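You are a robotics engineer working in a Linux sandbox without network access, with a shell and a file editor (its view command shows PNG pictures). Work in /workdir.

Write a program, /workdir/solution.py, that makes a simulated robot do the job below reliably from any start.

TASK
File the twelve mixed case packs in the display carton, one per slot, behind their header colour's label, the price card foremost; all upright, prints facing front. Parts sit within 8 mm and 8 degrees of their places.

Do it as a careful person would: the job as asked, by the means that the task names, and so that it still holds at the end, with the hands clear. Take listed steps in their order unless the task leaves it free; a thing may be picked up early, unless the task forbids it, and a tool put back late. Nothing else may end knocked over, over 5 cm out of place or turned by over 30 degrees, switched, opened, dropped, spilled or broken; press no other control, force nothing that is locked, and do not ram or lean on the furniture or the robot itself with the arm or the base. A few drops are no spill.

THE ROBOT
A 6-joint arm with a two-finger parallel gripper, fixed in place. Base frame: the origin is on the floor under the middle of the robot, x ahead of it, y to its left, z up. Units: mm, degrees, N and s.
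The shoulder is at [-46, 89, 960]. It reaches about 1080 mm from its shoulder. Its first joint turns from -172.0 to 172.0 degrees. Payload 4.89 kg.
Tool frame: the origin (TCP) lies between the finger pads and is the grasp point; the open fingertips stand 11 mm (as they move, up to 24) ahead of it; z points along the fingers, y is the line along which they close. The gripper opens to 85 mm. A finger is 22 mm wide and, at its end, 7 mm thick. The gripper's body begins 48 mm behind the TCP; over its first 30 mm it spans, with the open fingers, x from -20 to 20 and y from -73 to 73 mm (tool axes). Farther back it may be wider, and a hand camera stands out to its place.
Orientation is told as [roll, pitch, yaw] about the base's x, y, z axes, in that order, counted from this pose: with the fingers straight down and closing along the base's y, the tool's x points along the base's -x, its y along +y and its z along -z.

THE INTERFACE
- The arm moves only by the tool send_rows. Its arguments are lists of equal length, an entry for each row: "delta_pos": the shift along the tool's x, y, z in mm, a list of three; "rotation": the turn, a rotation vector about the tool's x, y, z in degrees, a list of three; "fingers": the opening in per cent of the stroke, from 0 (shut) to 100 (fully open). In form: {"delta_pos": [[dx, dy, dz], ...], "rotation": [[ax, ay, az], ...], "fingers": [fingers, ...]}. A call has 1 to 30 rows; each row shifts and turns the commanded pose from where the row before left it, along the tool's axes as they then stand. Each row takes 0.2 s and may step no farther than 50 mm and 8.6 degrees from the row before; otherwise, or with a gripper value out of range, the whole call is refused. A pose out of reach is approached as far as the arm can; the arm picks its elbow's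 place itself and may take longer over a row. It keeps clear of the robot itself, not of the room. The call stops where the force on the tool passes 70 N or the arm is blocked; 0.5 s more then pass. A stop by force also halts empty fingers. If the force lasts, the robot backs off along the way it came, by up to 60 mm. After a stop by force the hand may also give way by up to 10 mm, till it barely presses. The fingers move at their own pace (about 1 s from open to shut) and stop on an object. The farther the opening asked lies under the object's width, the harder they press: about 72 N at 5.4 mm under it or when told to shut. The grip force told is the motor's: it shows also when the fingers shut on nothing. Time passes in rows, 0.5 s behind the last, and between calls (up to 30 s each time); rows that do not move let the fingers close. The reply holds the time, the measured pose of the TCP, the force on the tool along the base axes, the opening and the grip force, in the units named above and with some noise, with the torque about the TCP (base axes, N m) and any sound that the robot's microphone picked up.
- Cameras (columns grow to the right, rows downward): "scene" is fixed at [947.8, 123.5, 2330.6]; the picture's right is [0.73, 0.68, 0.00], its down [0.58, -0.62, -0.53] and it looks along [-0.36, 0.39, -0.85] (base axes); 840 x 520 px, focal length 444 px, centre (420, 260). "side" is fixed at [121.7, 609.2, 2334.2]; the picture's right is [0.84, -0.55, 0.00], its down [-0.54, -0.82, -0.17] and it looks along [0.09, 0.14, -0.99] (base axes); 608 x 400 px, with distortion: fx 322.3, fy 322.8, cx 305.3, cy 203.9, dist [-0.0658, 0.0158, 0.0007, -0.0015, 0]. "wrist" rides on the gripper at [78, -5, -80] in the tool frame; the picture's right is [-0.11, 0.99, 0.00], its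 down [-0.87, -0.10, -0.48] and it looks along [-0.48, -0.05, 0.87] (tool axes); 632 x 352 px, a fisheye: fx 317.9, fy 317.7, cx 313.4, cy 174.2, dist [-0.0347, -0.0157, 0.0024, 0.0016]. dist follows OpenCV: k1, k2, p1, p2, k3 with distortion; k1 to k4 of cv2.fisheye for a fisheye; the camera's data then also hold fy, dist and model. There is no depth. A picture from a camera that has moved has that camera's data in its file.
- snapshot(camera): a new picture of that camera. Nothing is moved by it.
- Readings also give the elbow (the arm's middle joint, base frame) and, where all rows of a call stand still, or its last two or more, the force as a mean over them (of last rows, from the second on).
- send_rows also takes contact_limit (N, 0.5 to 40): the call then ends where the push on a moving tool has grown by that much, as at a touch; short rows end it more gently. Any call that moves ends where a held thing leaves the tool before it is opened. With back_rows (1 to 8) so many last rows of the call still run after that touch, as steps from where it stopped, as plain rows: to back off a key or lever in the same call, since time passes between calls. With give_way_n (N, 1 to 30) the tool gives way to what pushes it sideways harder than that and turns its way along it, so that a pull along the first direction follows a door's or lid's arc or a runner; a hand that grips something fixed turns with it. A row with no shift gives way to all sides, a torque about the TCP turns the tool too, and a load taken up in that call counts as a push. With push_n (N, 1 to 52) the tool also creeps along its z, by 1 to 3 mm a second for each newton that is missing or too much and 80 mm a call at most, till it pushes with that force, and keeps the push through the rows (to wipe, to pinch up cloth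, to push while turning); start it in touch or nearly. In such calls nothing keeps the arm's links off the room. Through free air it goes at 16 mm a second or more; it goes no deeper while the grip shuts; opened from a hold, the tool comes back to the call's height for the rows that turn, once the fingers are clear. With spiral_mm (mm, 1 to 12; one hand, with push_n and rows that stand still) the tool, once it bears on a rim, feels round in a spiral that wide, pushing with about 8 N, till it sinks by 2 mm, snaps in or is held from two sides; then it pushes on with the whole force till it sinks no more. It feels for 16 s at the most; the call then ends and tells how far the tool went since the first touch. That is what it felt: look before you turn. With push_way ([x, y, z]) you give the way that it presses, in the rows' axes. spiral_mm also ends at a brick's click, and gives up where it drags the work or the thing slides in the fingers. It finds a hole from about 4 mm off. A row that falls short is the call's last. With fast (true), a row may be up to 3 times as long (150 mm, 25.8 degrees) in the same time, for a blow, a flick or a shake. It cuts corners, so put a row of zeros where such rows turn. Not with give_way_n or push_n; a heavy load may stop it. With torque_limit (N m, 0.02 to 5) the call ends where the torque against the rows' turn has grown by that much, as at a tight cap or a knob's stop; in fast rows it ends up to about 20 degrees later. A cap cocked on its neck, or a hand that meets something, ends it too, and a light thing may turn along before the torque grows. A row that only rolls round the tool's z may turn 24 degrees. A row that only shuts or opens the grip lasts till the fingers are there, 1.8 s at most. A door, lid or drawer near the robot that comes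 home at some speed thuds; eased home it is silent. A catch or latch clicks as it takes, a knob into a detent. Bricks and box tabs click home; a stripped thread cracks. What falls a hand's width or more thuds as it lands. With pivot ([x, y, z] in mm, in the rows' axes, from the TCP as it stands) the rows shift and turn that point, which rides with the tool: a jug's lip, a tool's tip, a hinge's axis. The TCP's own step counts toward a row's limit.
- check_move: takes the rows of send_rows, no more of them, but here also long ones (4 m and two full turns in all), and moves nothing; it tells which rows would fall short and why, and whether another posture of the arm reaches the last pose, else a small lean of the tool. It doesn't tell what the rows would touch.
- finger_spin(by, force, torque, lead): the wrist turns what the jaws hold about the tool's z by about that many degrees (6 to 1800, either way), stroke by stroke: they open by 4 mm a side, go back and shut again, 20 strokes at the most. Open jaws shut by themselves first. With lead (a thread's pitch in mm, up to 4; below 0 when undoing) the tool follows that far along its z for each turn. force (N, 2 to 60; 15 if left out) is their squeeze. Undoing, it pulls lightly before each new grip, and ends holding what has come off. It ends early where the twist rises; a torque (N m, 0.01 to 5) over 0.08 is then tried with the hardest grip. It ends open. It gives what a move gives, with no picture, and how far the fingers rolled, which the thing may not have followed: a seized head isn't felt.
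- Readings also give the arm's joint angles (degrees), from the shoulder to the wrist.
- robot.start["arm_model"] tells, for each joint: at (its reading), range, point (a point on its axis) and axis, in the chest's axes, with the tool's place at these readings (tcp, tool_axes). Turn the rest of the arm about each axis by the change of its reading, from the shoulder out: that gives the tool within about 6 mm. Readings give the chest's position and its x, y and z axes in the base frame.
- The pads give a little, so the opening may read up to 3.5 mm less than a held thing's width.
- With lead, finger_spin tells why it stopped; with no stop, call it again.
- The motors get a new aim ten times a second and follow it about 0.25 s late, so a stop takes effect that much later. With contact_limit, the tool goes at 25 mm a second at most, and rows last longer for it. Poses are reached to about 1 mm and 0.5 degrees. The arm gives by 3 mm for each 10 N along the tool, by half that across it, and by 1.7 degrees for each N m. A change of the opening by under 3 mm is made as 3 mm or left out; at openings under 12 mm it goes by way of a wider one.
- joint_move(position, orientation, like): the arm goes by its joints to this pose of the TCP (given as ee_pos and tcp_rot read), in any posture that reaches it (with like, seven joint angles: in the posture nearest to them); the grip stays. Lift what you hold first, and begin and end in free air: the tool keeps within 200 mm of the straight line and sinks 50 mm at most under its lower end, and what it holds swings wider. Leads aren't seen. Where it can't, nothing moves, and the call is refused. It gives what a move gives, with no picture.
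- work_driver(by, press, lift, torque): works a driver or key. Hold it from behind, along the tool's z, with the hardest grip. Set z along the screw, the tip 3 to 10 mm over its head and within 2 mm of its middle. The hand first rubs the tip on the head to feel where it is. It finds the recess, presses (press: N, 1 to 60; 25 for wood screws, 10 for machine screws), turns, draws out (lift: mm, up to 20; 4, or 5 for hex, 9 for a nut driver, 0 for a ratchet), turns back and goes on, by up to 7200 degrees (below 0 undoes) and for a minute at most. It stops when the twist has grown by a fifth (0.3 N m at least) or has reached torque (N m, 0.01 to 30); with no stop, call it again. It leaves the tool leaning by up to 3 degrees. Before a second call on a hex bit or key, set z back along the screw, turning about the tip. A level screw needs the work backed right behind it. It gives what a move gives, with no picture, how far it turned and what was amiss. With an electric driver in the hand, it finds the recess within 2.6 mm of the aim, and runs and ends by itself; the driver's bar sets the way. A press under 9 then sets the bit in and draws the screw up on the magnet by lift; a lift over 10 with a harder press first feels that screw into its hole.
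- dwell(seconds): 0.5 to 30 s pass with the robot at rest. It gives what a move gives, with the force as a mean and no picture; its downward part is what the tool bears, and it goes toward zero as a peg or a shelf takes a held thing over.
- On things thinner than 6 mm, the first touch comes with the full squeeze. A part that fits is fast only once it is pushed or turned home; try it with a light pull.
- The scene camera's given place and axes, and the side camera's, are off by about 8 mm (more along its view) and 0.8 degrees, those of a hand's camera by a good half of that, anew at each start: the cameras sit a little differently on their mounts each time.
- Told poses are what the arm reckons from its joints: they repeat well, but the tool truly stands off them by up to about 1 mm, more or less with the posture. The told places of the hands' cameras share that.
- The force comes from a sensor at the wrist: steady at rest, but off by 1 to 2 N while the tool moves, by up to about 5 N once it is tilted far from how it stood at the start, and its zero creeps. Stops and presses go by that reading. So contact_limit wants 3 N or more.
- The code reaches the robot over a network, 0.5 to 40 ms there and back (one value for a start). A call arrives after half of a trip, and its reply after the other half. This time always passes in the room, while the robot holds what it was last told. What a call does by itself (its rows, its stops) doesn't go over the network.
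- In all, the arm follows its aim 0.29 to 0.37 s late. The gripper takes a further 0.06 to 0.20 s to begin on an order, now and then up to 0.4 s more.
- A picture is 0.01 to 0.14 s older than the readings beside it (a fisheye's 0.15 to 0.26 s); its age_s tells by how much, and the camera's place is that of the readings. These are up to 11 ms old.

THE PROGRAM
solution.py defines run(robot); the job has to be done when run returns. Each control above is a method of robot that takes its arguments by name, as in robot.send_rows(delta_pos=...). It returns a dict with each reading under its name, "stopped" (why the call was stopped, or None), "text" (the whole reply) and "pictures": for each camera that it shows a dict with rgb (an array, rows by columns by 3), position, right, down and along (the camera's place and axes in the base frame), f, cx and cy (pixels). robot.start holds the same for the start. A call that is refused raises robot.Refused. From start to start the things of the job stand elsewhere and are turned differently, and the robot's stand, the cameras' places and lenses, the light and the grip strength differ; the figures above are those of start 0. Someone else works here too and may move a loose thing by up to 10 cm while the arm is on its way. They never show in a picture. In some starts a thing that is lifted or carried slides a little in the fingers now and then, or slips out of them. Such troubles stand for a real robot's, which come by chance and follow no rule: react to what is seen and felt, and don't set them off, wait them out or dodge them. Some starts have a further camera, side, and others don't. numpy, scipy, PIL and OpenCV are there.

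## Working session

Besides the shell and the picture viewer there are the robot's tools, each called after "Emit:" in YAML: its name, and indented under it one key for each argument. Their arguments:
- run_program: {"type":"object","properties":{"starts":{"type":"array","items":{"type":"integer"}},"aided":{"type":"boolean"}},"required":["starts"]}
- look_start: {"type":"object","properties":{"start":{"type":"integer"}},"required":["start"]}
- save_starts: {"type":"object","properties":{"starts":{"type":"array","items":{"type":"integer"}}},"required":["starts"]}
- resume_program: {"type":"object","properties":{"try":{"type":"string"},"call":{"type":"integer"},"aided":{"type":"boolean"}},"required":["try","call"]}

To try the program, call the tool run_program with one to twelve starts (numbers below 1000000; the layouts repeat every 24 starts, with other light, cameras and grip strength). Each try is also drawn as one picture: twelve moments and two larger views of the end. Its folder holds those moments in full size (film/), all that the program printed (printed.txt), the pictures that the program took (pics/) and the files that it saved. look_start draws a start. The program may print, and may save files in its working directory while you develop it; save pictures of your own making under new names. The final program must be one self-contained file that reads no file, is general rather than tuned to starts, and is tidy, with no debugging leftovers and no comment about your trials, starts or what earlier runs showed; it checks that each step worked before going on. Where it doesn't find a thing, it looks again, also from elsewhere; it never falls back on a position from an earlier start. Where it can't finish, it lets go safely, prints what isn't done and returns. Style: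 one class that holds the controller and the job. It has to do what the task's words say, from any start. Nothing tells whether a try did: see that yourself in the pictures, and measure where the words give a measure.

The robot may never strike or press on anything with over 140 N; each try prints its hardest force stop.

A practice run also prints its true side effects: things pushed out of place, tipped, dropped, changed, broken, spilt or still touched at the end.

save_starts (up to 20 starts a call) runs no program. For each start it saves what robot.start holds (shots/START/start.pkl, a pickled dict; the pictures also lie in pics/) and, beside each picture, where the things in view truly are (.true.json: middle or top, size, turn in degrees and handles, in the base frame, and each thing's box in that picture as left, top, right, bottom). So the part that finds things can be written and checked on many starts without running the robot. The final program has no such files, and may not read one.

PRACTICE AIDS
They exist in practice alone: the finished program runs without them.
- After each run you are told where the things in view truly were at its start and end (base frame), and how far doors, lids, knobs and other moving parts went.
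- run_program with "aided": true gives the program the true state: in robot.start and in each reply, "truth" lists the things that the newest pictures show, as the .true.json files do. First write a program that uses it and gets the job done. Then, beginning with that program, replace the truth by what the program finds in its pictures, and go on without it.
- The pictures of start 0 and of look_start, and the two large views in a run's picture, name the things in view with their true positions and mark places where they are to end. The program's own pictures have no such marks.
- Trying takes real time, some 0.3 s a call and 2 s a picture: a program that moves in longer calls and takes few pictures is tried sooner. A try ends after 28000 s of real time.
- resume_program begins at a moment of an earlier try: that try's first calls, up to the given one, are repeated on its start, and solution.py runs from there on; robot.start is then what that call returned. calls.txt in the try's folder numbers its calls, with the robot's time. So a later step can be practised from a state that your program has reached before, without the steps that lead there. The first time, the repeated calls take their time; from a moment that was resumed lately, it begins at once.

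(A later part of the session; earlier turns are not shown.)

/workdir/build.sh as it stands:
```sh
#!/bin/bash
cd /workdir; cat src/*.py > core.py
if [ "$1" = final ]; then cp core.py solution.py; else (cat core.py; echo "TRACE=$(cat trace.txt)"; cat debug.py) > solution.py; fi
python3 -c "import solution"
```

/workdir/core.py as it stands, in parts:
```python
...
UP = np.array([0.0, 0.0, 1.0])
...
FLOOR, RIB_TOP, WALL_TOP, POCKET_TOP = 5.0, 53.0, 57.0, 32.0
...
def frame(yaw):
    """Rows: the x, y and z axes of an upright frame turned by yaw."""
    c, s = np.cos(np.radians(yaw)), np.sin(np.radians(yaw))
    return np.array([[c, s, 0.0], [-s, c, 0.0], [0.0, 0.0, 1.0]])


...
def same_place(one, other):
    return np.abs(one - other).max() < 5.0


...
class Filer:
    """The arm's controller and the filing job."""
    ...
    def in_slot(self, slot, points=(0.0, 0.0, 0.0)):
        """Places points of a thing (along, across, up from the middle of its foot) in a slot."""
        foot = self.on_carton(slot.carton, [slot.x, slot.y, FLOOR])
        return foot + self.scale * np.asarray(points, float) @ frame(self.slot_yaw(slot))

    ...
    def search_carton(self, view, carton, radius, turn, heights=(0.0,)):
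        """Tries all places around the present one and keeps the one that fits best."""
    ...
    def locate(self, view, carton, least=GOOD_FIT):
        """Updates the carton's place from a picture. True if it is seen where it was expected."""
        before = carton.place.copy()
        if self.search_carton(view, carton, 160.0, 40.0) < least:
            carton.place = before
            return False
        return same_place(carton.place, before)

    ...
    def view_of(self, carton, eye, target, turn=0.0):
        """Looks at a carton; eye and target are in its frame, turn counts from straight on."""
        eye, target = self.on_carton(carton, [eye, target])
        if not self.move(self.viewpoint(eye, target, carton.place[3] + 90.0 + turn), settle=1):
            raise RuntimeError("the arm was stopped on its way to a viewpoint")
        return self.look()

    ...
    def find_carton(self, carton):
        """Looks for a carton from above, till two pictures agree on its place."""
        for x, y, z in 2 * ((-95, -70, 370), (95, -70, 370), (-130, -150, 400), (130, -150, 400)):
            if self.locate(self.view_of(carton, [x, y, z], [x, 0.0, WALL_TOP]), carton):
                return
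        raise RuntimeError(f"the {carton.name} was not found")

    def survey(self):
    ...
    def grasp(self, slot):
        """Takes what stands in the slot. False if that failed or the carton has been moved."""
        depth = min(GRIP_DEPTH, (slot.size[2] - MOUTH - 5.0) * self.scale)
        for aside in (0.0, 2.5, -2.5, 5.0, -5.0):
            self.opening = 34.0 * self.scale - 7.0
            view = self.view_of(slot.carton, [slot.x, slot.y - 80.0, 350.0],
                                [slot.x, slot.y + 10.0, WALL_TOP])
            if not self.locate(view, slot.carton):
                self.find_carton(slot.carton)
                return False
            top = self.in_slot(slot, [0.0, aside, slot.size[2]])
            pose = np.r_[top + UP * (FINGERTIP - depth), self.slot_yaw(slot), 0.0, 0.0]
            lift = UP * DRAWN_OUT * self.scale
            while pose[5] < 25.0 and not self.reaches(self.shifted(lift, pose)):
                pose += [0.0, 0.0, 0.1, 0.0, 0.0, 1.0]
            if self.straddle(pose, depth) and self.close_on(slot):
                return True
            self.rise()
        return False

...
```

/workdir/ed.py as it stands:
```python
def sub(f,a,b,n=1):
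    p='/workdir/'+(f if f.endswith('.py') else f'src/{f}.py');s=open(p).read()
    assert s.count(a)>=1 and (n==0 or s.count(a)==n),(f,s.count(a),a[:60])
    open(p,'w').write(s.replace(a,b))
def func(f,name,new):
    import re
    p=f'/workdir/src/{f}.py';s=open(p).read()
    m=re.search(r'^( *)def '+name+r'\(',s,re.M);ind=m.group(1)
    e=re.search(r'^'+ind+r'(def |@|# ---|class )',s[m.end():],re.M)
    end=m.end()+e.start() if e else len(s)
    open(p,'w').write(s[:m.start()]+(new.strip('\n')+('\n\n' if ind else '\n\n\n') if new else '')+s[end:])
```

```bash
cd /workdir && cat > e3.py <<'EOF'
from ed import *
sub('f_job','''            if not self.locate(view, slot.carton):
                self.find_carton(slot.carton)
                return False
''','''            if not self.locate(view, slot.carton):
                self.find_carton(slot.carton)
            if not same_place(slot.carton.place, expected):
                return False
''')
sub('f_job','''        for aside in (0.0, 2.5, -2.5, 5.0, -5.0):
''','''        expected = slot.carton.place.copy()
        for aside in (0.0, 2.5, -2.5, 5.0, -5.0):
''')
EOF
python3 e3.py && ./build.sh final && cat > probe.py <<'EOF'

def run(robot):
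    f=Filer(robot); f.survey(); C=f.deliveries[1]
    T=robot.snapshot(camera='scene')['truth']+robot.snapshot(camera='wrist')['truth']
    P=np.array([min((t['centre'] for t in T),key=lambda c:np.linalg.norm(c-f.in_slot(s,UP*117))) for s in C.packs])
    ey=lambda:np.mean([(f.in_slot(s)-p)@frame(C.place[3])[1] for s,p in zip(C.packs[:3],P)])
    base=C.place.copy(); print(f'survey {ey():.1f}')
    for op,dy in((34*f.scale-7,-80),(85.,-80),(85.,-40)):
        out=[]
        for s in C.packs[:3]:
            f.opening=op; C.place=base.copy()
            v=f.view_of(C,[s.x,s.y+dy,350.],[s.x,s.y+10.,WALL_TOP]); q=f.search_carton(v,C,160.,40.)
            out.append(f'q{q:.2f} y{ey():.1f}')
        print(round(op),dy,out)
EOF
cat core.py probe.py > solution.py
```

```text
(no output)
```

Emit:
run_program:
  starts: [840001,700034,840261,700086]
  aided: true

```text
start 840001: the program ran to its end; ended at 106 s after 90 calls; force stops 0; side effects: none; picture: runs/049_start840001/film.png
truly, at the start (base frame, mm): yellow-topped case pack middle [273.0, 850.0, 863.0], turned 49.0 degrees; teal-topped case pack middle [248.0, 872.0, 863.0], turned 49.0 degrees; pink-topped case pack middle [222.0, 894.0, 863.0], turned 49.0 degrees; pink-topped case pack middle [762.0, 390.0, 863.0], turned -137.0 degrees; yellow-topped case pack middle [785.0, 366.0, 863.0], turned -137.0 degrees; teal-topped case pack middle [349.0, 786.0, 863.0], turned 49.0 degrees; pink-topped case pack middle [693.0, 463.0, 863.0], turned -137.0 degrees; yellow-topped case pack middle [715.0, 439.0, 863.0], turned -137.0 degrees; teal-topped case pack middle [297.0, 829.0, 863.0], turned 49.0 degrees; yellow-topped case pack middle [322.0, 808.0, 863.0], turned 49.0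 degrees; teal-topped case pack middle [738.0, 415.0, 863.0], turned -137.0 degrees; pink-topped case pack middle [807.0, 343.0, 863.0], turned -137.0 degrees; price card middle [688.0, 349.0, 793.0], turned -47.0 degrees; display carton middle [494.0, 607.0, 772.0], turned -35.0 degrees
truly, at the end (base frame, mm): yellow-topped case pack middle [273.0, 850.0, 863.0], turned 49.0 degrees; teal-topped case pack middle [248.0, 872.0, 863.0], turned 49.0 degrees; pink-topped case pack middle [222.0, 894.0, 863.0], turned 49.0 degrees; pink-topped case pack middle [762.0, 390.0, 863.0], turned -137.0 degrees; yellow-topped case pack middle [785.0, 366.0, 863.0], turned -137.0 degrees; teal-topped case pack middle [349.0, 786.0, 863.0], turned 49.0 degrees; pink-topped case pack middle [693.0, 463.0, 863.0], turned -137.0 degrees; yellow-topped case pack middle [715.0, 439.0, 863.0], turned -137.0 degrees; teal-topped case pack middle [297.0, 829.0, 863.0], turned 49.0 degrees; yellow-topped case pack middle [322.0, 808.0, 863.0], turned 49.0 degrees; teal-topped case pack middle [738.0, 415.0, 863.0], turned -137.0 degrees; pink-topped case pack middle [807.0, 343.0, 863.0], turned -137.0 degrees; price card middle [688.0, 349.0, 793.0], turned -47.0 degrees; delivery carton middle [735.0, 393.0, 772.0], turned -47.0 degrees; screen glass middle [868.0, 626.0, 754.0], turned -62.0 degrees; customer phone middle [868.0, 626.0, 749.0], turned -62.0 degrees
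survey -1.1
26 -80 ['q0.72 y-7.9', 'q0.45 y-1.1', 'q0.43 y-1.1']
85 -80 ['q0.76 y-7.5', 'q0.46 y-1.1', 'q0.43 y-1.1']
85 -40 ['q0.86 y-13.3', 'q0.40 y-1.1', 'q0.23 y-1.1']

start 700034: the program ran to its end; ended at 97 s after 82 calls; force stops 0; side effects: none; picture: runs/049_start700034/film.png
truly, at the start (base frame, mm): yellow-topped case pack middle [234.0, 757.0, 866.0], turned 55.0 degrees; teal-topped case pack middle [260.0, 739.0, 866.0], turned 55.0 degrees; pink-topped case pack middle [339.0, 683.0, 866.0], turned 55.0 degrees; pink-topped case pack middle [700.0, 317.0, 866.0], turned -138.0 degrees; yellow-topped case pack middle [787.0, 223.0, 866.0], turned -138.0 degrees; teal-topped case pack middle [312.0, 702.0, 866.0], turned 55.0 degrees; pink-topped case pack middle [721.0, 294.0, 866.0], turned -138.0 degrees; yellow-topped case pack middle [365.0, 665.0, 866.0], turned 55.0 degrees; teal-topped case pack middle [678.0, 341.0, 866.0], turned -138.0 degrees; yellow-topped case pack middle [765.0, 247.0, 866.0], turned -138.0 degrees; teal-topped case pack middle [286.0, 720.0, 866.0], turned 55.0 degrees; pink-topped case pack middle [743.0, 270.0, 866.0], turned -138.0 degrees; price card middle [672.0, 231.0, 797.0], turned -48.0 degrees; delivery carton middle [292.0, 695.0, 777.0], turned -35.0 degrees; display carton middle [517.0, 491.0, 777.0], turned -48.0 degrees; bare phone case middle [516.0, 801.0, 756.0], turned -35.0 degrees
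truly, at the end (base frame, mm): yellow-topped case pack middle [234.0, 757.0, 866.0], turned 55.0 degrees; teal-topped case pack middle [260.0, 739.0, 866.0], turned 55.0 degrees; pink-topped case pack middle [339.0, 683.0, 866.0], turned 55.0 degrees; pink-topped case pack middle [700.0, 317.0, 866.0], turned -138.0 degrees; yellow-topped case pack middle [787.0, 223.0, 866.0], turned -138.0 degrees; teal-topped case pack middle [312.0, 702.0, 866.0], turned 55.0 degrees; pink-topped case pack middle [721.0, 294.0, 866.0], turned -138.0 degrees; yellow-topped case pack middle [365.0, 665.0, 866.0], turned 55.0 degrees; teal-topped case pack middle [678.0, 341.0, 866.0], turned -138.0 degrees; yellow-topped case pack middle [765.0, 247.0, 866.0], turned -138.0 degrees; teal-topped case pack middle [286.0, 720.0, 866.0], turned 55.0 degrees; pink-topped case pack middle [743.0, 270.0, 866.0], turned -138.0 degrees; price card middle [672.0, 231.0, 797.0], turned -48.0 degrees; delivery carton middle [718.0, 273.0, 777.0], turned -48.0 degrees; screen glass middle [918.0, 461.0, 760.0], turned -50.0 degrees; customer phone middle [918.0, 461.0, 755.0], turned -50.0 degrees
survey -0.9
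25 -80 ['q0.80 y-0.5', 'q0.72 y-0.8', 'q0.70 y-0.6']
85 -80 ['q0.81 y-0.5', 'q0.72 y-0.7', 'q0.70 y-0.8']
85 -40 ['q0.82 y-13.3', 'q0.14 y-0.9', 'q0.00 y-0.9']

start 840261: the program ran to its end; ended at 100 s after 85 calls; force stops 0; side effects: none; picture: runs/049_start840261/film.png
truly, at the start (base frame, mm): yellow-topped case pack middle [772.0, 287.0, 869.0], turned 51.0 degrees; teal-topped case pack middle [720.0, 330.0, 869.0], turned 51.0 degrees; pink-topped case pack middle [227.0, 733.0, 869.0], turned 33.0 degrees; pink-topped case pack middle [668.0, 372.0, 869.0], turned 51.0 degrees; yellow-topped case pack middle [642.0, 393.0, 869.0], turned 51.0 degrees; teal-topped case pack middle [264.0, 677.0, 869.0], turned 33.0 degrees; pink-topped case pack middle [282.0, 650.0, 869.0], turned -147.0 degrees; yellow-topped case pack middle [694.0, 351.0, 869.0], turned -129.0 degrees; teal-topped case pack middle [245.0, 705.0, 869.0], turned -147.0 degrees; yellow-topped case pack middle [208.0, 761.0, 869.0], turned -147.0 degrees; teal-topped case pack middle [190.0, 789.0, 869.0], turned -147.0 degrees; pink-topped case pack middle [746.0, 308.0, 869.0], turned -129.0 degrees; price card middle [657.0, 274.0, 798.0], turned -39.0 degrees; display carton middle [454.0, 512.0, 777.0], turned -47.0 degrees; delivery carton middle [223.0, 707.0, 777.0], turned -57.0 degrees
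truly, at the end (base frame, mm): yellow-topped case pack middle [772.0, 287.0, 869.0], turned 51.0 degrees; teal-topped case pack middle [720.0, 330.0, 869.0], turned 51.0 degrees; pink-topped case pack middle [227.0, 733.0, 869.0], turned 33.0 degrees; pink-topped case pack middle [668.0, 372.0, 869.0], turned 51.0 degrees; yellow-topped case pack middle [642.0, 393.0, 869.0], turned 51.0 degrees; teal-topped case pack middle [264.0, 677.0, 869.0], turned 33.0 degrees; pink-topped case pack middle [282.0, 650.0, 869.0], turned -147.0 degrees; yellow-topped case pack middle [694.0, 351.0, 869.0], turned -129.0 degrees; teal-topped case pack middle [245.0, 705.0, 869.0], turned -147.0 degrees; yellow-topped case pack middle [208.0, 761.0, 869.0], turned -147.0 degrees; teal-topped case pack middle [190.0, 789.0, 869.0], turned -147.0 degrees; pink-topped case pack middle [746.0, 308.0, 869.0], turned -129.0 degrees; price card middle [657.0, 274.0, 798.0], turned -39.0 degrees; delivery carton middle [698.0, 324.0, 777.0], turned -39.0 degrees; screen glass middle [842.0, 525.0, 759.0], turned -44.0 degrees; customer phone middle [842.0, 525.0, 754.0], turned -44.0 degrees
survey 0.3
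26 -80 ['q0.74 y-0.2', 'q0.59 y0.1', 'q0.56 y0.2']
85 -80 ['q0.71 y0.1', 'q0.60 y0.3', 'q0.56 y0.5']
85 -40 ['q0.66 y-15.0', 'q0.32 y0.3', 'q0.44 y0.3']

start 700086: the program ran to its end; ended at 97 s after 82 calls; force stops 0; side effects: none; picture: runs/049_start700086/film.png
truly, at the start (base frame, mm): yellow-topped case pack middle [363.0, 781.0, 870.0], turned 45.0 degrees; teal-topped case pack middle [339.0, 805.0, 870.0], turned 45.0 degrees; pink-topped case pack middle [411.0, 734.0, 870.0], turned 45.0 degrees; pink-topped case pack middle [387.0, 757.0, 870.0], turned 45.0 degrees; yellow-topped case pack middle [822.0, 411.0, 870.0], turned -130.0 degrees; teal-topped case pack middle [315.0, 829.0, 870.0], turned 45.0 degrees; pink-topped case pack middle [873.0, 368.0, 870.0], turned -130.0 degrees; yellow-topped case pack middle [795.0, 434.0, 870.0], turned -130.0 degrees; teal-topped case pack middle [847.0, 390.0, 870.0], turned -130.0 degrees; yellow-topped case pack middle [290.0, 853.0, 870.0], turned 45.0 degrees; teal-topped case pack middle [769.0, 455.0, 870.0], turned -130.0 degrees; pink-topped case pack middle [898.0, 346.0, 870.0], turned -130.0 degrees; price card middle [777.0, 339.0, 798.0], turned -40.0 degrees; delivery carton middle [340.0, 778.0, 776.0], turned -45.0 degrees; display carton middle [569.0, 568.0, 776.0], turned -48.0 degrees
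truly, at the end (base frame, mm): yellow-topped case pack middle [363.0, 781.0, 870.0], turned 45.0 degrees; teal-topped case pack middle [339.0, 805.0, 870.0], turned 45.0 degrees; pink-topped case pack middle [411.0, 734.0, 870.0], turned 45.0 degrees; pink-topped case pack middle [387.0, 757.0, 870.0], turned 45.0 degrees; yellow-topped case pack middle [822.0, 411.0, 870.0], turned -130.0 degrees; teal-topped case pack middle [315.0, 829.0, 870.0], turned 45.0 degrees; pink-topped case pack middle [873.0, 368.0, 870.0], turned -130.0 degrees; yellow-topped case pack middle [795.0, 434.0, 870.0], turned -130.0 degrees; teal-topped case pack middle [847.0, 390.0, 870.0], turned -130.0 degrees; yellow-topped case pack middle [290.0, 853.0, 870.0], turned 45.0 degrees; teal-topped case pack middle [769.0, 455.0, 870.0], turned -130.0 degrees; pink-topped case pack middle [898.0, 346.0, 870.0], turned -130.0 degrees; price card middle [777.0, 339.0, 798.0], turned -40.0 degrees; delivery carton middle [820.0, 389.0, 776.0], turned -40.0 degrees; screen glass middle [949.0, 529.0, 758.0], turned -7.0 degrees; customer phone middle [949.0, 529.0, 753.0], turned -7.0 degrees
survey -0.6
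27 -80 ['q0.81 y-0.1', 'q0.70 y-0.3', 'q0.62 y-0.9']
85 -80 ['q0.82 y-0.6', 'q0.72 y-0.3', 'q0.61 y-0.9']
85 -40 ['q0.72 y-0.1', 'q0.75 y-0.5', 'q0.63 y-0.8']
```

```bash
cd /workdir && ls && cat build.sh && diff -r src src_v4; wc -l good_v4.py
```

```text
al.py
be.py
bench.py
bias.py
build.sh
callsof.py
core.py
cover.py
cover2.py
debug.py
dev.py
e1.py
e2.py
e3.py
ed.py
ends.py
faces.py
final_err.py
foot.py
ft.py
good_v1.py
good_v2.py
good_v3.py
good_v4.py
gstop.py
h2.py
h3.py
held.py
ins.py
j2.py
judge.py
m3.py
mkexp.py
modelfit.py
mont.py
moved.py
off.py
ov.py
p.py
pairs.py
pics
probe.py
pv.py
q1.py
reach.py
replay.py
replay2.py
rs.py
runs
seq.py
seq2.py
seq3.py
sheet.py
shots
show.py
slides.py
solution.py
src
src_bak1
src_v1
src_v2
src_v3
src_v4
st183.py
start0
stats.py
t1.py
t2.py
tab.py
tmp
trace.txt
x1.py
x2.py
x3.py
#!/bin/bash
cd /workdir; cat src/*.py > core.py
if [ "$1" = final ]; then cp core.py solution.py; else (cat core.py; echo "TRACE=$(cat trace.txt)"; cat debug.py) > solution.py; fi
python3 -c "import solution"
diff -r src/f_job.py src_v4/f_job.py
60d59
<         expected = slot.carton.place.copy()
67d65
<             if not same_place(slot.carton.place, expected):
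929 good_v4.py
```

```bash
cd /workdir && ./build.sh final && cat solution.py
```

```text
"""Files twelve case packs and the price card in the display carton.

The cartons are loose, so the hand camera measures them anew before every grasp and every
insertion, by fitting a model of their edges to the picture. A carton's frame has its origin
on the counter under its middle, x to the right as seen from its front, and y to its back.
Lengths of the goods are nominal: they are multiplied by the scale that the survey measures.
A tool pose is [x, y, z, yaw, lean, tilt]: lean is across the pads, tilt is along them.
"""
from itertools import product
from types import SimpleNamespace

import cv2
import numpy as np
from scipy.optimize import least_squares
from scipy.spatial.transform import Rotation

UP = np.array([0.0, 0.0, 1.0])
FINGERS_DOWN = np.diag([-1.0, 1.0, -1.0])
STROKE, AJAR = 85.0, 13.0
FINGERTIP, GRIP_DEPTH = 23.5, 36.0
REACH_MARGIN = 10.0
GOOD_FIT, CLEAR_FIT = 0.5, 0.7
OVERVIEWS = ((0, 580), (-25, 580), (25, 580), (0, 680), (-55, 520), (55, 520))

FLOOR, RIB_TOP, WALL_TOP, POCKET_TOP = 5.0, 53.0, 57.0, 32.0
PACK = np.array([101.5, 12.0, 234.0])
CARD = np.array([199.0, 3.0, 90.0])
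MOUTH, DRAWN_OUT, HOVER = 52.0, 64.0, 94.0
HEADER = (198.0, 226.0)
COLUMNS = (-108.0, 0.0, 108.0)
ROWS = (55.5, 23.5, -8.5, -40.5)
CARD_ROW = -66.0
DELIVERY_SLOTS = (-85.0, -51.0, -17.0, 17.0, 51.0, 85.0)
DELIVERY_ROW, POCKET_ROW = 17.3, -66.3
HUES = {"yellow": (46.0, 66.0), "teal": (172.0, 204.0), "pink": (294.0, 336.0)}


def frame(yaw):
    """Rows: the x, y and z axes of an upright frame turned by yaw."""
    c, s = np.cos(np.radians(yaw)), np.sin(np.radians(yaw))
    return np.array([[c, s, 0.0], [-s, c, 0.0], [0.0, 0.0, 1.0]])


def wrap(angle):
    return (angle + 180.0) % 360.0 - 180.0


def same_place(one, other):
    return np.abs(one - other).max() < 5.0


def tool_axes(pose):
    """Columns: the tool's axes in the base frame."""
    turn = Rotation.from_euler("ZXY", [pose[3], pose[4], -pose[5]], degrees=True)
    return turn.as_matrix() @ FINGERS_DOWN


def pose_of(reading, near):
    """A reply's pose. Of the equivalent yaws the one by near counts: the wrist stays unwound."""
    turn = Rotation.from_euler("xyz", reading["tcp_rot"], degrees=True)
    yaw, lean, tilt = turn.as_euler("ZXY", degrees=True)
    return np.array([*reading["ee_pos"], near + wrap(yaw - near), lean, -tilt])


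def lattice(xs, ys, zs):
    return np.stack(np.meshgrid(xs, ys, zs, indexing="ij"), -1).reshape(-1, 3).astype(float)


def edge_points(strips):
    """Samples the edges of cardboard strips, given as (axis across, from, to, height, spans).

    Returns the points, the directions towards their strips' bright tops, and which strips are thin.
    """
    points, inward, thin = [], [], []
    for axis, low, high, z, spans in strips:
        for offset, sign in ((low, 1.0), (high, -1.0)):
            for start, end in spans if offset is not None else ():
                count = max(1, round((end - start) / (7.0 if axis else 4.0)))
                for along in start + (np.arange(count) + 0.5) * (end - start) / count:
                    points.append([along, offset, z] if axis else [offset, along, z])
                    inward.append(sign * np.eye(3)[axis])
                    thin.append(int(None not in (low, high) and high - low < 4.0))
    return np.array(points), np.array(inward), np.array(thin)


def footprint(x, y):
    sides, ends = [(3.0 - y, y - 3.0)], [(3.0 - x, x - 3.0)]
    return [(0, -x, None, 0.0, sides), (0, None, x, 0.0, sides), (1, -y, None, 0.0, ends)]


def display_edges():
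    bays = [(x - 45.0, x + 45.0) for x in COLUMNS]
    gaps = [(y - 6.0, y + 6.0) for y in ROWS]
    card_gap = [(CARD_ROW - 1.0, CARD_ROW + 1.0)]
    strips = [(0, x - 1.6, x + 1.6, WALL_TOP, [(-72, 72)]) for x in (-162.5, 162.5)]
    strips += [(1, y - 1.6, y + 1.6, WALL_TOP, [(-156, 156)]) for y in (-78.6, 77.6)]
    strips += [(0, x - 1.6, x + 1.6, RIB_TOP + 2.0, gaps) for x in (-54.0, 54.0)]
    strips += [(1, y + 9.6, y + 22.4, RIB_TOP, bays) for y in ROWS[1:]]
    strips += [(1, -61.0, -50.0, RIB_TOP, bays), (1, 65.1, None, RIB_TOP, bays),
               (1, None, -70.9, RIB_TOP, [(-92, 92)]),
               (0, None, -101.2, RIB_TOP, card_gap), (0, 101.2, None, RIB_TOP, card_gap)]
    return edge_points(strips + footprint(163.8, 79.6))


def delivery_edges():
    strips = [(0, x - 1.6, x + 1.6, WALL_TOP, [(-33, 67)]) for x in (-108.0, 108.0)]
    strips += [(1, y - 1.6, y + 1.6, WALL_TOP, [(-105, 105)]) for y in (-36.9, 71.9)]
    strips += [(0, x + 9.4, x + 24.6, RIB_TOP, [(-33, 63)]) for x in DELIVERY_SLOTS[:-1]]
    strips += [(0, x - 4.6, x + 4.6, RIB_TOP, [(-33, 63)]) for x in (-99.0, 99.0)]
    strips += [(1, y - 1.7, y + 1.7, POCKET_TOP, [(-100, 100)]) for y in (-71.7, -60.9)]
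    return edge_points(strips + footprint(109.3, 73.4))


class Filer:
    """The arm's controller and the filing job."""

    def __init__(self, robot):
        self.robot = robot
        self.reading = robot.start
        self.pose = pose_of(robot.start, 0.0)
        self.opening = STROKE
        self.arm = self.arm_lengths(robot.start)
        picture = robot.start["pictures"]["wrist"]
        axes = tool_axes(self.pose)
        self.eye = (picture["position"] - self.pose[:3]) @ axes
        self.squint = np.degrees(np.arcsin(-(picture["along"] @ axes)[0]))
        self.mount_error = np.zeros(6)
        self.bloom = np.array([0.1, 0.3])
        self.scale = 1.0
        self.display = None
        self.deliveries = []
        self.held = None

    # ---------------------------------------------------------------- the arm

    @staticmethod
    def arm_lengths(start):
        model = start["arm_model"]
        point, axis = np.array(model["point"]), np.array(model["axis"])

        def link(a, b):
            return np.linalg.norm(np.cross(point[b] - point[a], axis[1]))

        hand = (np.array(model["tcp"]) - point[5]) @ axis[6]
        return SimpleNamespace(
            root=point[0] + start["chest position"], length=link(1, 3) + link(3, 4),
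            offset=(point[5] - point[0]) @ axis[1], wrist=(point[5] - point[6]) @ axis[5],
            hand=hand)

    def reaches(self, pose):
        fingers = tool_axes(pose)[:, 2]
        wrist = pose[:3] - self.arm.hand * fingers - self.arm.root
        swing = np.arctan2(wrist[1], wrist[0]) - np.arcsin(self.arm.offset / np.hypot(*wrist[:2]))
        normal = np.array([-np.sin(swing), np.cos(swing), 0.0])
        back = np.cross(normal, fingers)
        end = wrist + self.arm.wrist * back / np.linalg.norm(back) - self.arm.offset * normal
        return np.linalg.norm(end) <= self.arm.length - REACH_MARGIN

    def move(self, *poses, step=40.0, settle=3, **limits):
        """Goes through the poses in straight lines. False if the move was stopped."""
        path = [self.pose]
        for goal in poses:
            way = goal - path[-1]
            count = int(max(np.linalg.norm(way[:3]) / step, np.abs(way[3:]).sum() / 8.0)) + 1
            path += list(np.linspace(path[-1], goal, count + 1)[1:])
        path += [path[-1]] * settle
        rows = list(zip(path, path[1:]))
        return all(self.send(rows[i:i + 30], limits) for i in range(0, len(rows), 30))

    def send(self, rows, limits):
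        turns = Rotation.from_matrix([tool_axes(a).T @ tool_axes(b) for a, b in rows])
        self.reading = self.robot.send_rows(
            delta_pos=[((b - a)[:3] @ tool_axes(a)).tolist() for a, b in rows],
            rotation=turns.as_rotvec(degrees=True).tolist(),
            fingers=[100.0 * self.opening / STROKE] * len(rows), **limits)
        self.pose = pose_of(self.reading, rows[len(rows) // 2][0][3])
        return not self.reading["stopped"]

    def feel(self, *poses, step=2.0):
        """Moves slowly. False if something was touched."""
        return self.move(*poses, step=step, settle=0, contact_limit=3.0)

    def sink(self, goal):
        """Moves down so gently that a touch won't shift the held thing. False if it touched.

        The force is noisy at this level, so a touch counts when felt thrice at the same height.
        """
        felt = []
        for limit in np.arange(1.3, 3.0, 0.08):
            if self.move(goal, step=0.7, settle=0, contact_limit=float(limit)):
                return True
            felt = felt[-2:] + [self.pose[2]]
            repeated = len(felt) == 3 and np.ptp(felt) < 1.8 and np.diff(felt).max() < 0.5
            if repeated or not self.is_holding():
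                break
            self.move(self.shifted(UP * 7.0), self.shifted(UP * 4.0), step=2.0, settle=0)
        return False

    def bearing(self):
        return np.degrees(np.arctan2(self.pose[1], self.pose[0]))

    def shifted(self, shift, pose=None):
        return (self.pose if pose is None else pose) + np.r_[shift, 0.0, 0.0, 0.0]

    def trim(self, pose, point=(0.0, 0.0, 0.0)):
        """Corrects what a move left over sideways, for a point given in the tool frame."""
        goal = pose[:3] + tool_axes(pose) @ point
        if np.abs(pose - self.pose)[3:].max() > 0.4:
            self.move(pose, settle=2)
        for _ in range(3):
            miss = (goal - self.pose[:3] - tool_axes(self.pose) @ point) * (1.0 - UP)
            if (np.abs(frame(pose[3]) @ miss)[:2] < [0.45, 0.9]).all():
                break
            self.move(self.shifted(miss), settle=2)

    def set_fingers(self, opening):
        self.opening = opening
        self.move(settle=2)

    def clear_height(self):
        """The TCP's height at which the empty hand passes over standing packs."""
        return self.display.place[2] + (FLOOR + PACK[2]) * self.scale + 42.0

    def rise(self):
        goal = self.shifted(UP * (self.clear_height() - self.pose[2]))
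        if goal[2] > self.pose[2] + 5.0:
            self.move(goal, step=30.0, settle=0)

    def viewpoint(self, eye, target, yaw):
        """A reachable pose over the packs, with the camera near eye and facing the target."""
        eye = np.array(eye, float)
        while True:
            sight = frame(yaw) @ (target - eye)
            tilt = np.degrees(np.arctan2(sight[0], -sight[2])) - self.squint
            pose = np.array([0.0, 0.0, 0.0, yaw, 0.0, np.clip(tilt, -25.0, 30.0)])
            pose[:3] = eye - tool_axes(pose) @ self.eye
            pose[2] = max(pose[2], self.clear_height())
            if self.reaches(pose):
                return pose
            eye[:2] *= 0.99

    # ---------------------------------------------------------------- pictures

    @staticmethod
    def develop(picture):
        """A picture with its colour cast taken out, and its camera's data."""
        rgb = picture["rgb"].astype(np.float32) + 1.0
        sample = rgb[::3, ::3].reshape(-1, 3)
        sample = sample[(sample.min(1) > 70) & (sample.max(1) < 245)]
        gain = np.ones(3, np.float32)
        for limit in (1.4, 1.2):
            grey = sample[(sample * gain).max(1) < limit * (sample * gain).min(1)]
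            if len(grey) > 200:
                gain = np.median(grey.mean(1, keepdims=True) / grey, axis=0)
        rgb = cv2.GaussianBlur(rgb * gain, (0, 0), 0.5)
        axes = Rotation.from_matrix(np.array([picture[k] for k in ("right", "down", "along")]).T)
        return SimpleNamespace(
            rgb=rgb, position=np.array(picture["position"], float), axes=axes.as_matrix(),
            focal=np.array([picture["f"], picture.get("fy", picture["f"])]),
            centre=np.array([picture["cx"], picture["cy"]]),
            fisheye=picture.get("model") == "fisheye", dist=picture.get("dist", np.zeros(5)))

    def look(self):
        """A picture from the hand camera, once the arm has come to rest."""
        for _ in range(4):
            self.reading = self.robot.dwell(seconds=0.5)
            before, self.pose = self.pose, pose_of(self.reading, self.pose[3])
            if np.abs(self.pose - before).max() < 0.25:
                break
        view = self.develop(self.robot.snapshot(camera="wrist")["pictures"]["wrist"])
        view.hand = self.hand_boxes()
        return view

    def camera(self, view):
        """The camera's place and axes, corrected for its mount."""
        turn = cv2.Rodrigues(np.radians(self.mount_error[3:]))[0]
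        return view.position + view.axes @ self.mount_error[:3], view.axes @ turn

    def project(self, view, points):
        position, axes = self.camera(view)
        ray = (points - position) @ axes
        off_axis = np.hypot(ray[..., 0], ray[..., 1]) + 1e-9
        angle = np.minimum(np.arctan2(off_axis, ray[..., 2]), 1.3)
        k = view.dist
        if view.fisheye:
            radius = angle * np.polyval([k[3], k[2], k[1], k[0], 1.0], angle ** 2)
        else:
            radius = np.tan(angle) * np.polyval([k[4], k[1], k[0], 1.0], np.tan(angle) ** 2)
        return ray[..., :2] * (radius / off_axis)[..., None] * view.focal + view.centre

    @staticmethod
    def sample(image, pixels, method=cv2.INTER_LINEAR):
        grid = pixels.reshape(len(pixels), -1, 2).astype(np.float32)
        return cv2.remap(image, grid, None, method).reshape(pixels.shape[:-1] + image.shape[2:])

    @staticmethod
    def in_picture(view, pixels):
        size = np.array(view.rgb.shape[1::-1])
        inside = (pixels > 4).all(-1) & (pixels < size - 5).all(-1)
        if view.fisheye:
            inside &= np.linalg.norm((pixels - view.centre) / view.focal, axis=-1) < 1.0
        return inside

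    @staticmethod
    def hsv(rgb):
        flat = cv2.cvtColor(np.maximum(rgb, 0.0).reshape(-1, 1, 3), cv2.COLOR_RGB2HSV)
        return np.moveaxis(flat.reshape(rgb.shape), -1, 0)

    def is_cardboard(self, rgb):
        """Brown, or so bright that the picture's clipping has bleached it."""
        hue, saturation, value = self.hsv(rgb)
        brown = (np.abs(hue - 37.0) < 16.0) & (saturation > 0.12) & (value > 25)
        bleached = (value > 232) & ((np.abs(hue - 50.0) < 25.0) | (saturation < 0.12))
        return (brown | bleached) & (saturation < 0.72)

    def has_colour(self, rgb, colour):
        hue, saturation, value = self.hsv(rgb)
        low, high = HUES[colour]
        vivid = (saturation > (0.6 if colour == "yellow" else 0.5)) & (value > 50)
        return (hue > low) & (hue < high) & vivid

    # ---------------------------------------------------------------- cartons

    @staticmethod
    def new_carton(name, edges, place, pack_slots, card_row):
        """A carton at place [x, y, z, yaw]; its packs' slots are listed in working order."""
        carton = SimpleNamespace(name=name, edges=edges, place=np.array(place, float))
        layout = [(x, y, turn, PACK) for x, y, turn in pack_slots] + [(0.0, card_row, 0.0, CARD)]
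        carton.slots = [SimpleNamespace(carton=carton, x=x, y=y, turn=turn, size=size, kind=None,
                                        full=False, checked=False, parked=False)
                        for x, y, turn, size in layout]
        *carton.packs, carton.card = carton.slots
        carton.card.kind = "card"
        return carton
< truncated lines 335-612 >
...mpt):
        """Looks at a pack's free side: the print is coloured, the back is grey."""
        distance = (175.0, 210.0, 150.0)[attempt]
        if slot.carton is self.display:
            side, eye, turn = 1.0, [slot.x, slot.y - distance, 345.0], 0.0
        else:
            side = np.sign(slot.carton.packs[0].x)
            eye, turn = [slot.x + distance * side, -115.0 + 30.0 * attempt, 345.0], 50.0 * side
        view = self.view_of(slot.carton, eye, [slot.x, slot.y, 130.0], turn)
        colour, rgb = self.header_colour([view], slot), self.face_colours(view, slot, 28, 90, 165)
        printed = np.mean((self.hsv(rgb)[1] > 0.14) & ~self.is_cardboard(rgb))
        if colour is None or (attempt < 2 and 0.3 < printed < 0.6):
            return None
        return colour, 0.0 if (printed > 0.45) == (side > 0) else 180.0

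    def read_card(self, slot, attempt):
        """Looks for the card's red heading, from the front and at last from behind."""
        side = np.sign(slot.carton.packs[0].x)
        eye, turn = (([0, -280, 320], 0), ([40 * side, -230, 340], 0),
                     ([220 * side, 0, 340], 90 * side))[attempt]
        view = self.view_of(slot.carton, eye, [0.0, -20.0, CARD[2]], turn)
        hue, saturation, _ = self.hsv(self.face_colours(view, slot, 96, 56, 88))
        if np.mean((np.abs(wrap(hue)) < 16.0) & (saturation > 0.35)) < 0.2:
            return None
        return "card", 180.0 if turn else 0.0

    def inspect(self, slot):
        """The kind of thing in a slot and by how much it is turned in it, or None."""
        self.opening = STROKE
        for attempt in range(3):
            if attempt == 1:
                self.find_carton(slot.carton)
            seen = (self.read_card if slot is slot.carton.card else self.read_pack)(slot, attempt)
            if seen is not None:
                return seen
        return None

    # ---------------------------------------------------------------- handling

    def is_holding(self):
        return self.opening == 0.0 and 0.8 < self.reading["grip_width"] < 6.0

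    def grasp(self, slot):
        """Takes what stands in the slot. False if that failed or the carton has been moved."""
        depth = min(GRIP_DEPTH, (slot.size[2] - MOUTH - 5.0) * self.scale)
        expected = slot.carton.place.copy()
        for aside in (0.0, 2.5, -2.5, 5.0, -5.0):
            self.opening = 34.0 * self.scale - 7.0
            view = self.view_of(slot.carton, [slot.x, slot.y - 80.0, 350.0],
                                [slot.x, slot.y + 10.0, WALL_TOP])
            if not self.locate(view, slot.carton):
                self.find_carton(slot.carton)
            if not same_place(slot.carton.place, expected):
                return False
            top = self.in_slot(slot, [0.0, aside, slot.size[2]])
            pose = np.r_[top + UP * (FINGERTIP - depth), self.slot_yaw(slot), 0.0, 0.0]
            lift = UP * DRAWN_OUT * self.scale
            while pose[5] < 25.0 and not self.reaches(self.shifted(lift, pose)):
                pose += [0.0, 0.0, 0.1, 0.0, 0.0, 1.0]
            if self.straddle(pose, depth) and self.close_on(slot):
                return True
            self.rise()
        return False

    def straddle(self, pose, depth):
        """Brings the fingers down over a top edge. False if they land on something.

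        Only their thin ends fit between packs that lean together, so they narrow on the way.
        """
        above, astride = (self.shifted(UP * (depth + gap), pose) for gap in (7.0, -5.5))
        self.move(self.shifted(UP * (self.clear_height() - pose[2]), pose), settle=0)
        if not self.move(above, contact_limit=4.0):
            return False
        self.trim(above)
        self.feel(astride, step=1.5)
        self.set_fingers(AJAR)
        return self.move(pose, step=2.5, settle=1, contact_limit=3.5)

    def close_on(self, slot):
        """Shuts the fingers and notes how the thing sits in them."""
        foot = (self.in_slot(slot) - self.pose[:3]) @ tool_axes(self.pose) * [1.0, 0.0, 1.0]
        tilt = self.pose[5]
        self.set_fingers(0.0)
        if self.is_holding():
            slot.full = False
            self.held = SimpleNamespace(size=slot.size, foot=foot, tilt=tilt,
                                        axes=tool_axes([0.0, 0.0, 0.0, 0.0, 0.0, tilt]))
        else:
            self.set_fingers(self.reading["grip_width"] + AJAR)
        return self.held is not None

    def held_foot(self):
        return self.pose[:3] + tool_axes(self.pose) @ self.held.foot

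    def foot_height(self):
        return (self.held_foot()[2] - self.display.place[2]) / self.scale - FLOOR

    def holding_pose(self, point, height, yaw, tilt=0.0):
        """The pose with the held thing's foot over a point; it slants only as reach demands."""
        foot = np.r_[point[:2], self.display.place[2] + (FLOOR + height) * self.scale]
        along, across, _ = frame(yaw) @ foot
        outward = np.sign([across, 0.0] if abs(across) > abs(along) else [0.0, along])
        for slant in np.arange(0.0, 20.0, 0.5):
            pose = np.r_[foot, yaw, [0.0, self.held.tilt + tilt] + slant * outward]
            pose[:3] -= tool_axes(pose) @ self.held.foot
            if self.reaches(pose):
                break
        return pose

    @staticmethod
    def travel_height(slot):
        """How high the foot passes from or to a slot, with room for a slide in the fingers."""
        if slot is slot.carton.card:
            return PACK[2] + 36.0
        return CARD[2] + 40.0 if slot.carton.card.full else HOVER

    def route(self, source, target, turn):
        """The poses up to the target's carton: the card goes over the packs, a pack in front."""
        ends = [self.held_foot(), self.in_slot(target)]
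        start = self.holding_pose(ends[0], self.travel_height(source), self.pose[3])
        if source is not source.carton.card:
            back = frame(self.display.place[3])[1]
            corners = [self.in_slot(slot, lattice([-51, 51], [-12, 12], 0))
                       for slot in source.carton.packs + target.carton.packs if slot.full]
            lane = min([end @ back for end in ends]
                       + [(corner @ back).min() - 72.0 * self.scale for corner in corners])
            fronts = [-frame(slot.carton.place[3])[1] for slot in (source, target)]
            ends = [end + front * (lane - end @ back) / (front @ back)
                    for end, front in zip(ends, fronts)]
        height = max(self.travel_height(source), self.travel_height(target))
        return [start, self.holding_pose(ends[0], height, self.pose[3]),
                self.holding_pose(ends[1], height, self.slot_yaw(target) + turn)]

    def header_overlap(self):
        """How much header colour the hand camera sees in front of the fingers."""
        view = self.look()
        sides = lattice(11.0, np.arange(-8.0, 8.1, 0.5), np.arange(FINGERTIP - GRIP_DEPTH, 14.0))
        points = self.pose[:3] + sides @ tool_axes(self.pose).T
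        hue, saturation, value = self.hsv(self.sample(view.rgb, self.project(view, points)))
        header = np.any([(hue > low) & (hue < high) for low, high in HUES.values()], axis=0)
        return np.mean(header * np.maximum(saturation * value - 10.0, 0.0))

    def draw_out(self):
        """Lifts the held thing out. A pack that slides to the fingertips is set down again."""
        seated, overlap = self.pose, self.header_overlap()
        self.move(self.shifted(UP * DRAWN_OUT * self.scale), step=15.0, settle=0)
        if not self.is_holding():
            return False
        if self.held.size is CARD or self.header_overlap() > 0.15 * overlap:
            return True
        self.feel(seated)
        return not self.stays_seated()

    def carry(self, source, target, turn):
        """Brings the held thing over the target, looking at its carton before going in."""
        for _ in range(3):
            if not (self.is_holding() and self.move(*self.route(source, target, turn))):
                return False
            expected = target.carton.place.copy()
            self.locate(self.look(), target.carton)
            if same_place(target.carton.place, expected):
                break
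        way_in = [self.holding_pose(self.in_slot(target), height, self.slot_yaw(target) + turn)
                  for height in (self.travel_height(target), HOVER)]
        return self.is_holding() and self.move(*way_in, step=25.0)

    def lower(self, slot, turn, along, skew, slide):
        """Lowers the held thing till it touches. At the mouth, one corner is raised by skew."""
        self.locate(self.look(), slot.carton, CLEAR_FIT)
        yaw = self.slot_yaw(slot) + turn

        def at(height, raised=0.0):
            tilt = 2.0 * raised / slot.size[0]
            point = self.in_slot(slot) + (along - tilt * slide) * frame(yaw)[0]
            return self.holding_pose(point, min(height, HOVER), yaw, np.degrees(tilt))

        near, inside = at(MOUTH + slide + 9.0, skew), at(MOUTH + slide - 11.0, skew)
        if self.is_holding() and self.move(at(HOVER, skew)) and self.sink(near):
            self.trim(near, self.held.foot)
            offset = self.pose - near
            if self.sink(inside + offset) and self.sink(at(MOUTH - 17.0) + offset):
                self.feel(at(-4.0) + offset)
        return self.foot_height()

    def insert(self, slot, turn):
        """Seats the held thing. Where it lands on the rim, skewed touches tell on which end."""
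        along, way, last, slide = 0.0, 0.0, 0.0, 0.0
        for skew in [0.0] + [2.7, -2.7] * 8:
            height = self.lower(slot, turn, along, skew, slide)
            if not self.is_holding():
                break
            if self.stays_seated():
                return True
            before, way, last = way, np.sign((height - last) * skew), height
            along = np.clip(along + way * (1.0 if way == -before else 2.0), -10.0, 10.0)
            slide = max(0.0, height - MOUTH)
            self.move(self.shifted(UP * 8.0),
                      self.holding_pose(self.held_foot(), HOVER, self.pose[3]), step=8.0)
        return False

    def stays_seated(self):
        """Lets go and pinches just above: that catches a thing that sticks out or clings.

        It can't have slid by more than the grip's depth, so any higher it is on the rim.
        """
        height = max(0.0, self.foot_height()) * self.scale
        if height >= GRIP_DEPTH:
            return False
        self.set_fingers(AJAR + 3.0)
        self.move(self.shifted(UP * (GRIP_DEPTH + 6.0 - height)), step=15.0, settle=0)
        self.set_fingers(0.0)
        return not self.is_holding()

    def release(self):
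        self.set_fingers(AJAR + 3.0)
        self.held = None
        self.rise()

    def find_lost(self):
        """Looks whether what has left the fingers stands in a slot nearby."""
        foot, size = self.held_foot(), self.held.size
        self.release()

        def distance(slot):
            return np.hypot(*(self.in_slot(slot) - foot)[:2])

        for slot in sorted(self.slots(), key=distance):
            if slot.size is size and not slot.full and distance(slot) < 80.0 and self.inspect(slot):
                slot.full = True
                return

    def transfer(self, source, target, turn):
        """Brings the held thing to the target, or else back."""
        if not self.draw_out():
            return self.find_lost()
        for start, end, angle in ((source, target, turn), (target, source, 0.0)):
            if self.carry(start, end, angle) and self.insert(end, angle):
                end.full = True
                return self.release()
            if not self.is_holding():
                return self.find_lost()
        raise RuntimeError("the held thing goes into neither slot")

    # ---------------------------------------------------------------- the job

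    def card_waits(self):
        return any(carton.card.full for carton in self.deliveries)

    def next_source(self):
        """What stands unchecked in the display; else the card's carton, from its inner end on."""
        for slot in self.display.slots:
            if slot.full and not slot.checked and not (slot.parked and self.card_waits()):
                return slot
        for carton in sorted(self.deliveries, key=lambda carton: not carton.card.full):
            waiting = [slot for slot in carton.packs if slot.full]
            if carton.card.full and len(waiting) <= 2:
                return carton.card
            if waiting:
                return waiting[0]
        return None

    def target_for(self, source, kind):
        """The rearmost free slot of that kind, or another to park in while the card waits.

        Packs in the front rows would leave the hand no room to put the card in.
        """
        column = [slot for slot in self.display.slots if slot.kind == kind]
        free = [slot for slot in column if slot is source or not slot.full]
        if not free:
            raise RuntimeError(f"no {kind} slot is free")
        blocked = free[0].y in ROWS[2:] or any(slot.full and slot.parked for slot in column)
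        if blocked and self.card_waits():
            free = [slot for slot in self.display.packs if slot is source or not slot.full]
        free[0].parked = free[0].kind != kind
        return free[0]

    def file(self, source):
        """Reads what stands in a slot and, unless it is right there, takes it to its place."""
        seen = self.inspect(source)
        if seen is None:
            source.full = False
            return
        kind, turn = seen
        target = self.target_for(source, kind)
        if target is source and not turn:
            source.checked = not source.parked
        elif self.grasp(source):
            self.transfer(source, target, turn)

    def withdraw(self):
        """Sets down what may still be held, and takes the hand up and away from the goods."""
        if self.held is not None:
            self.feel(self.shifted(-UP * (self.foot_height() + FLOOR) * self.scale))
            self.release()
        self.move(self.shifted([*(-0.12 * self.pose[:2]), 60.0]))

    def report(self):
        if not self.deliveries:
            print("Not done: nothing was filed.")
            return
        missing = ["the price card" if slot is self.display.card else f"a {slot.kind} pack"
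                   for slot in self.display.slots if not slot.checked]
        print(f"Not filed: {', '.join(missing)}." if missing else "Everything is filed.")

    def run(self):
        try:
            self.survey()
            for _ in range(60):
                source = self.next_source()
                if source is None:
                    break
                self.file(source)
        except (RuntimeError, self.robot.Refused) as error:
            print(f"Stopped early: {error}.")
        self.withdraw()
        self.report()


def run(robot):
    Filer(robot).run()
```

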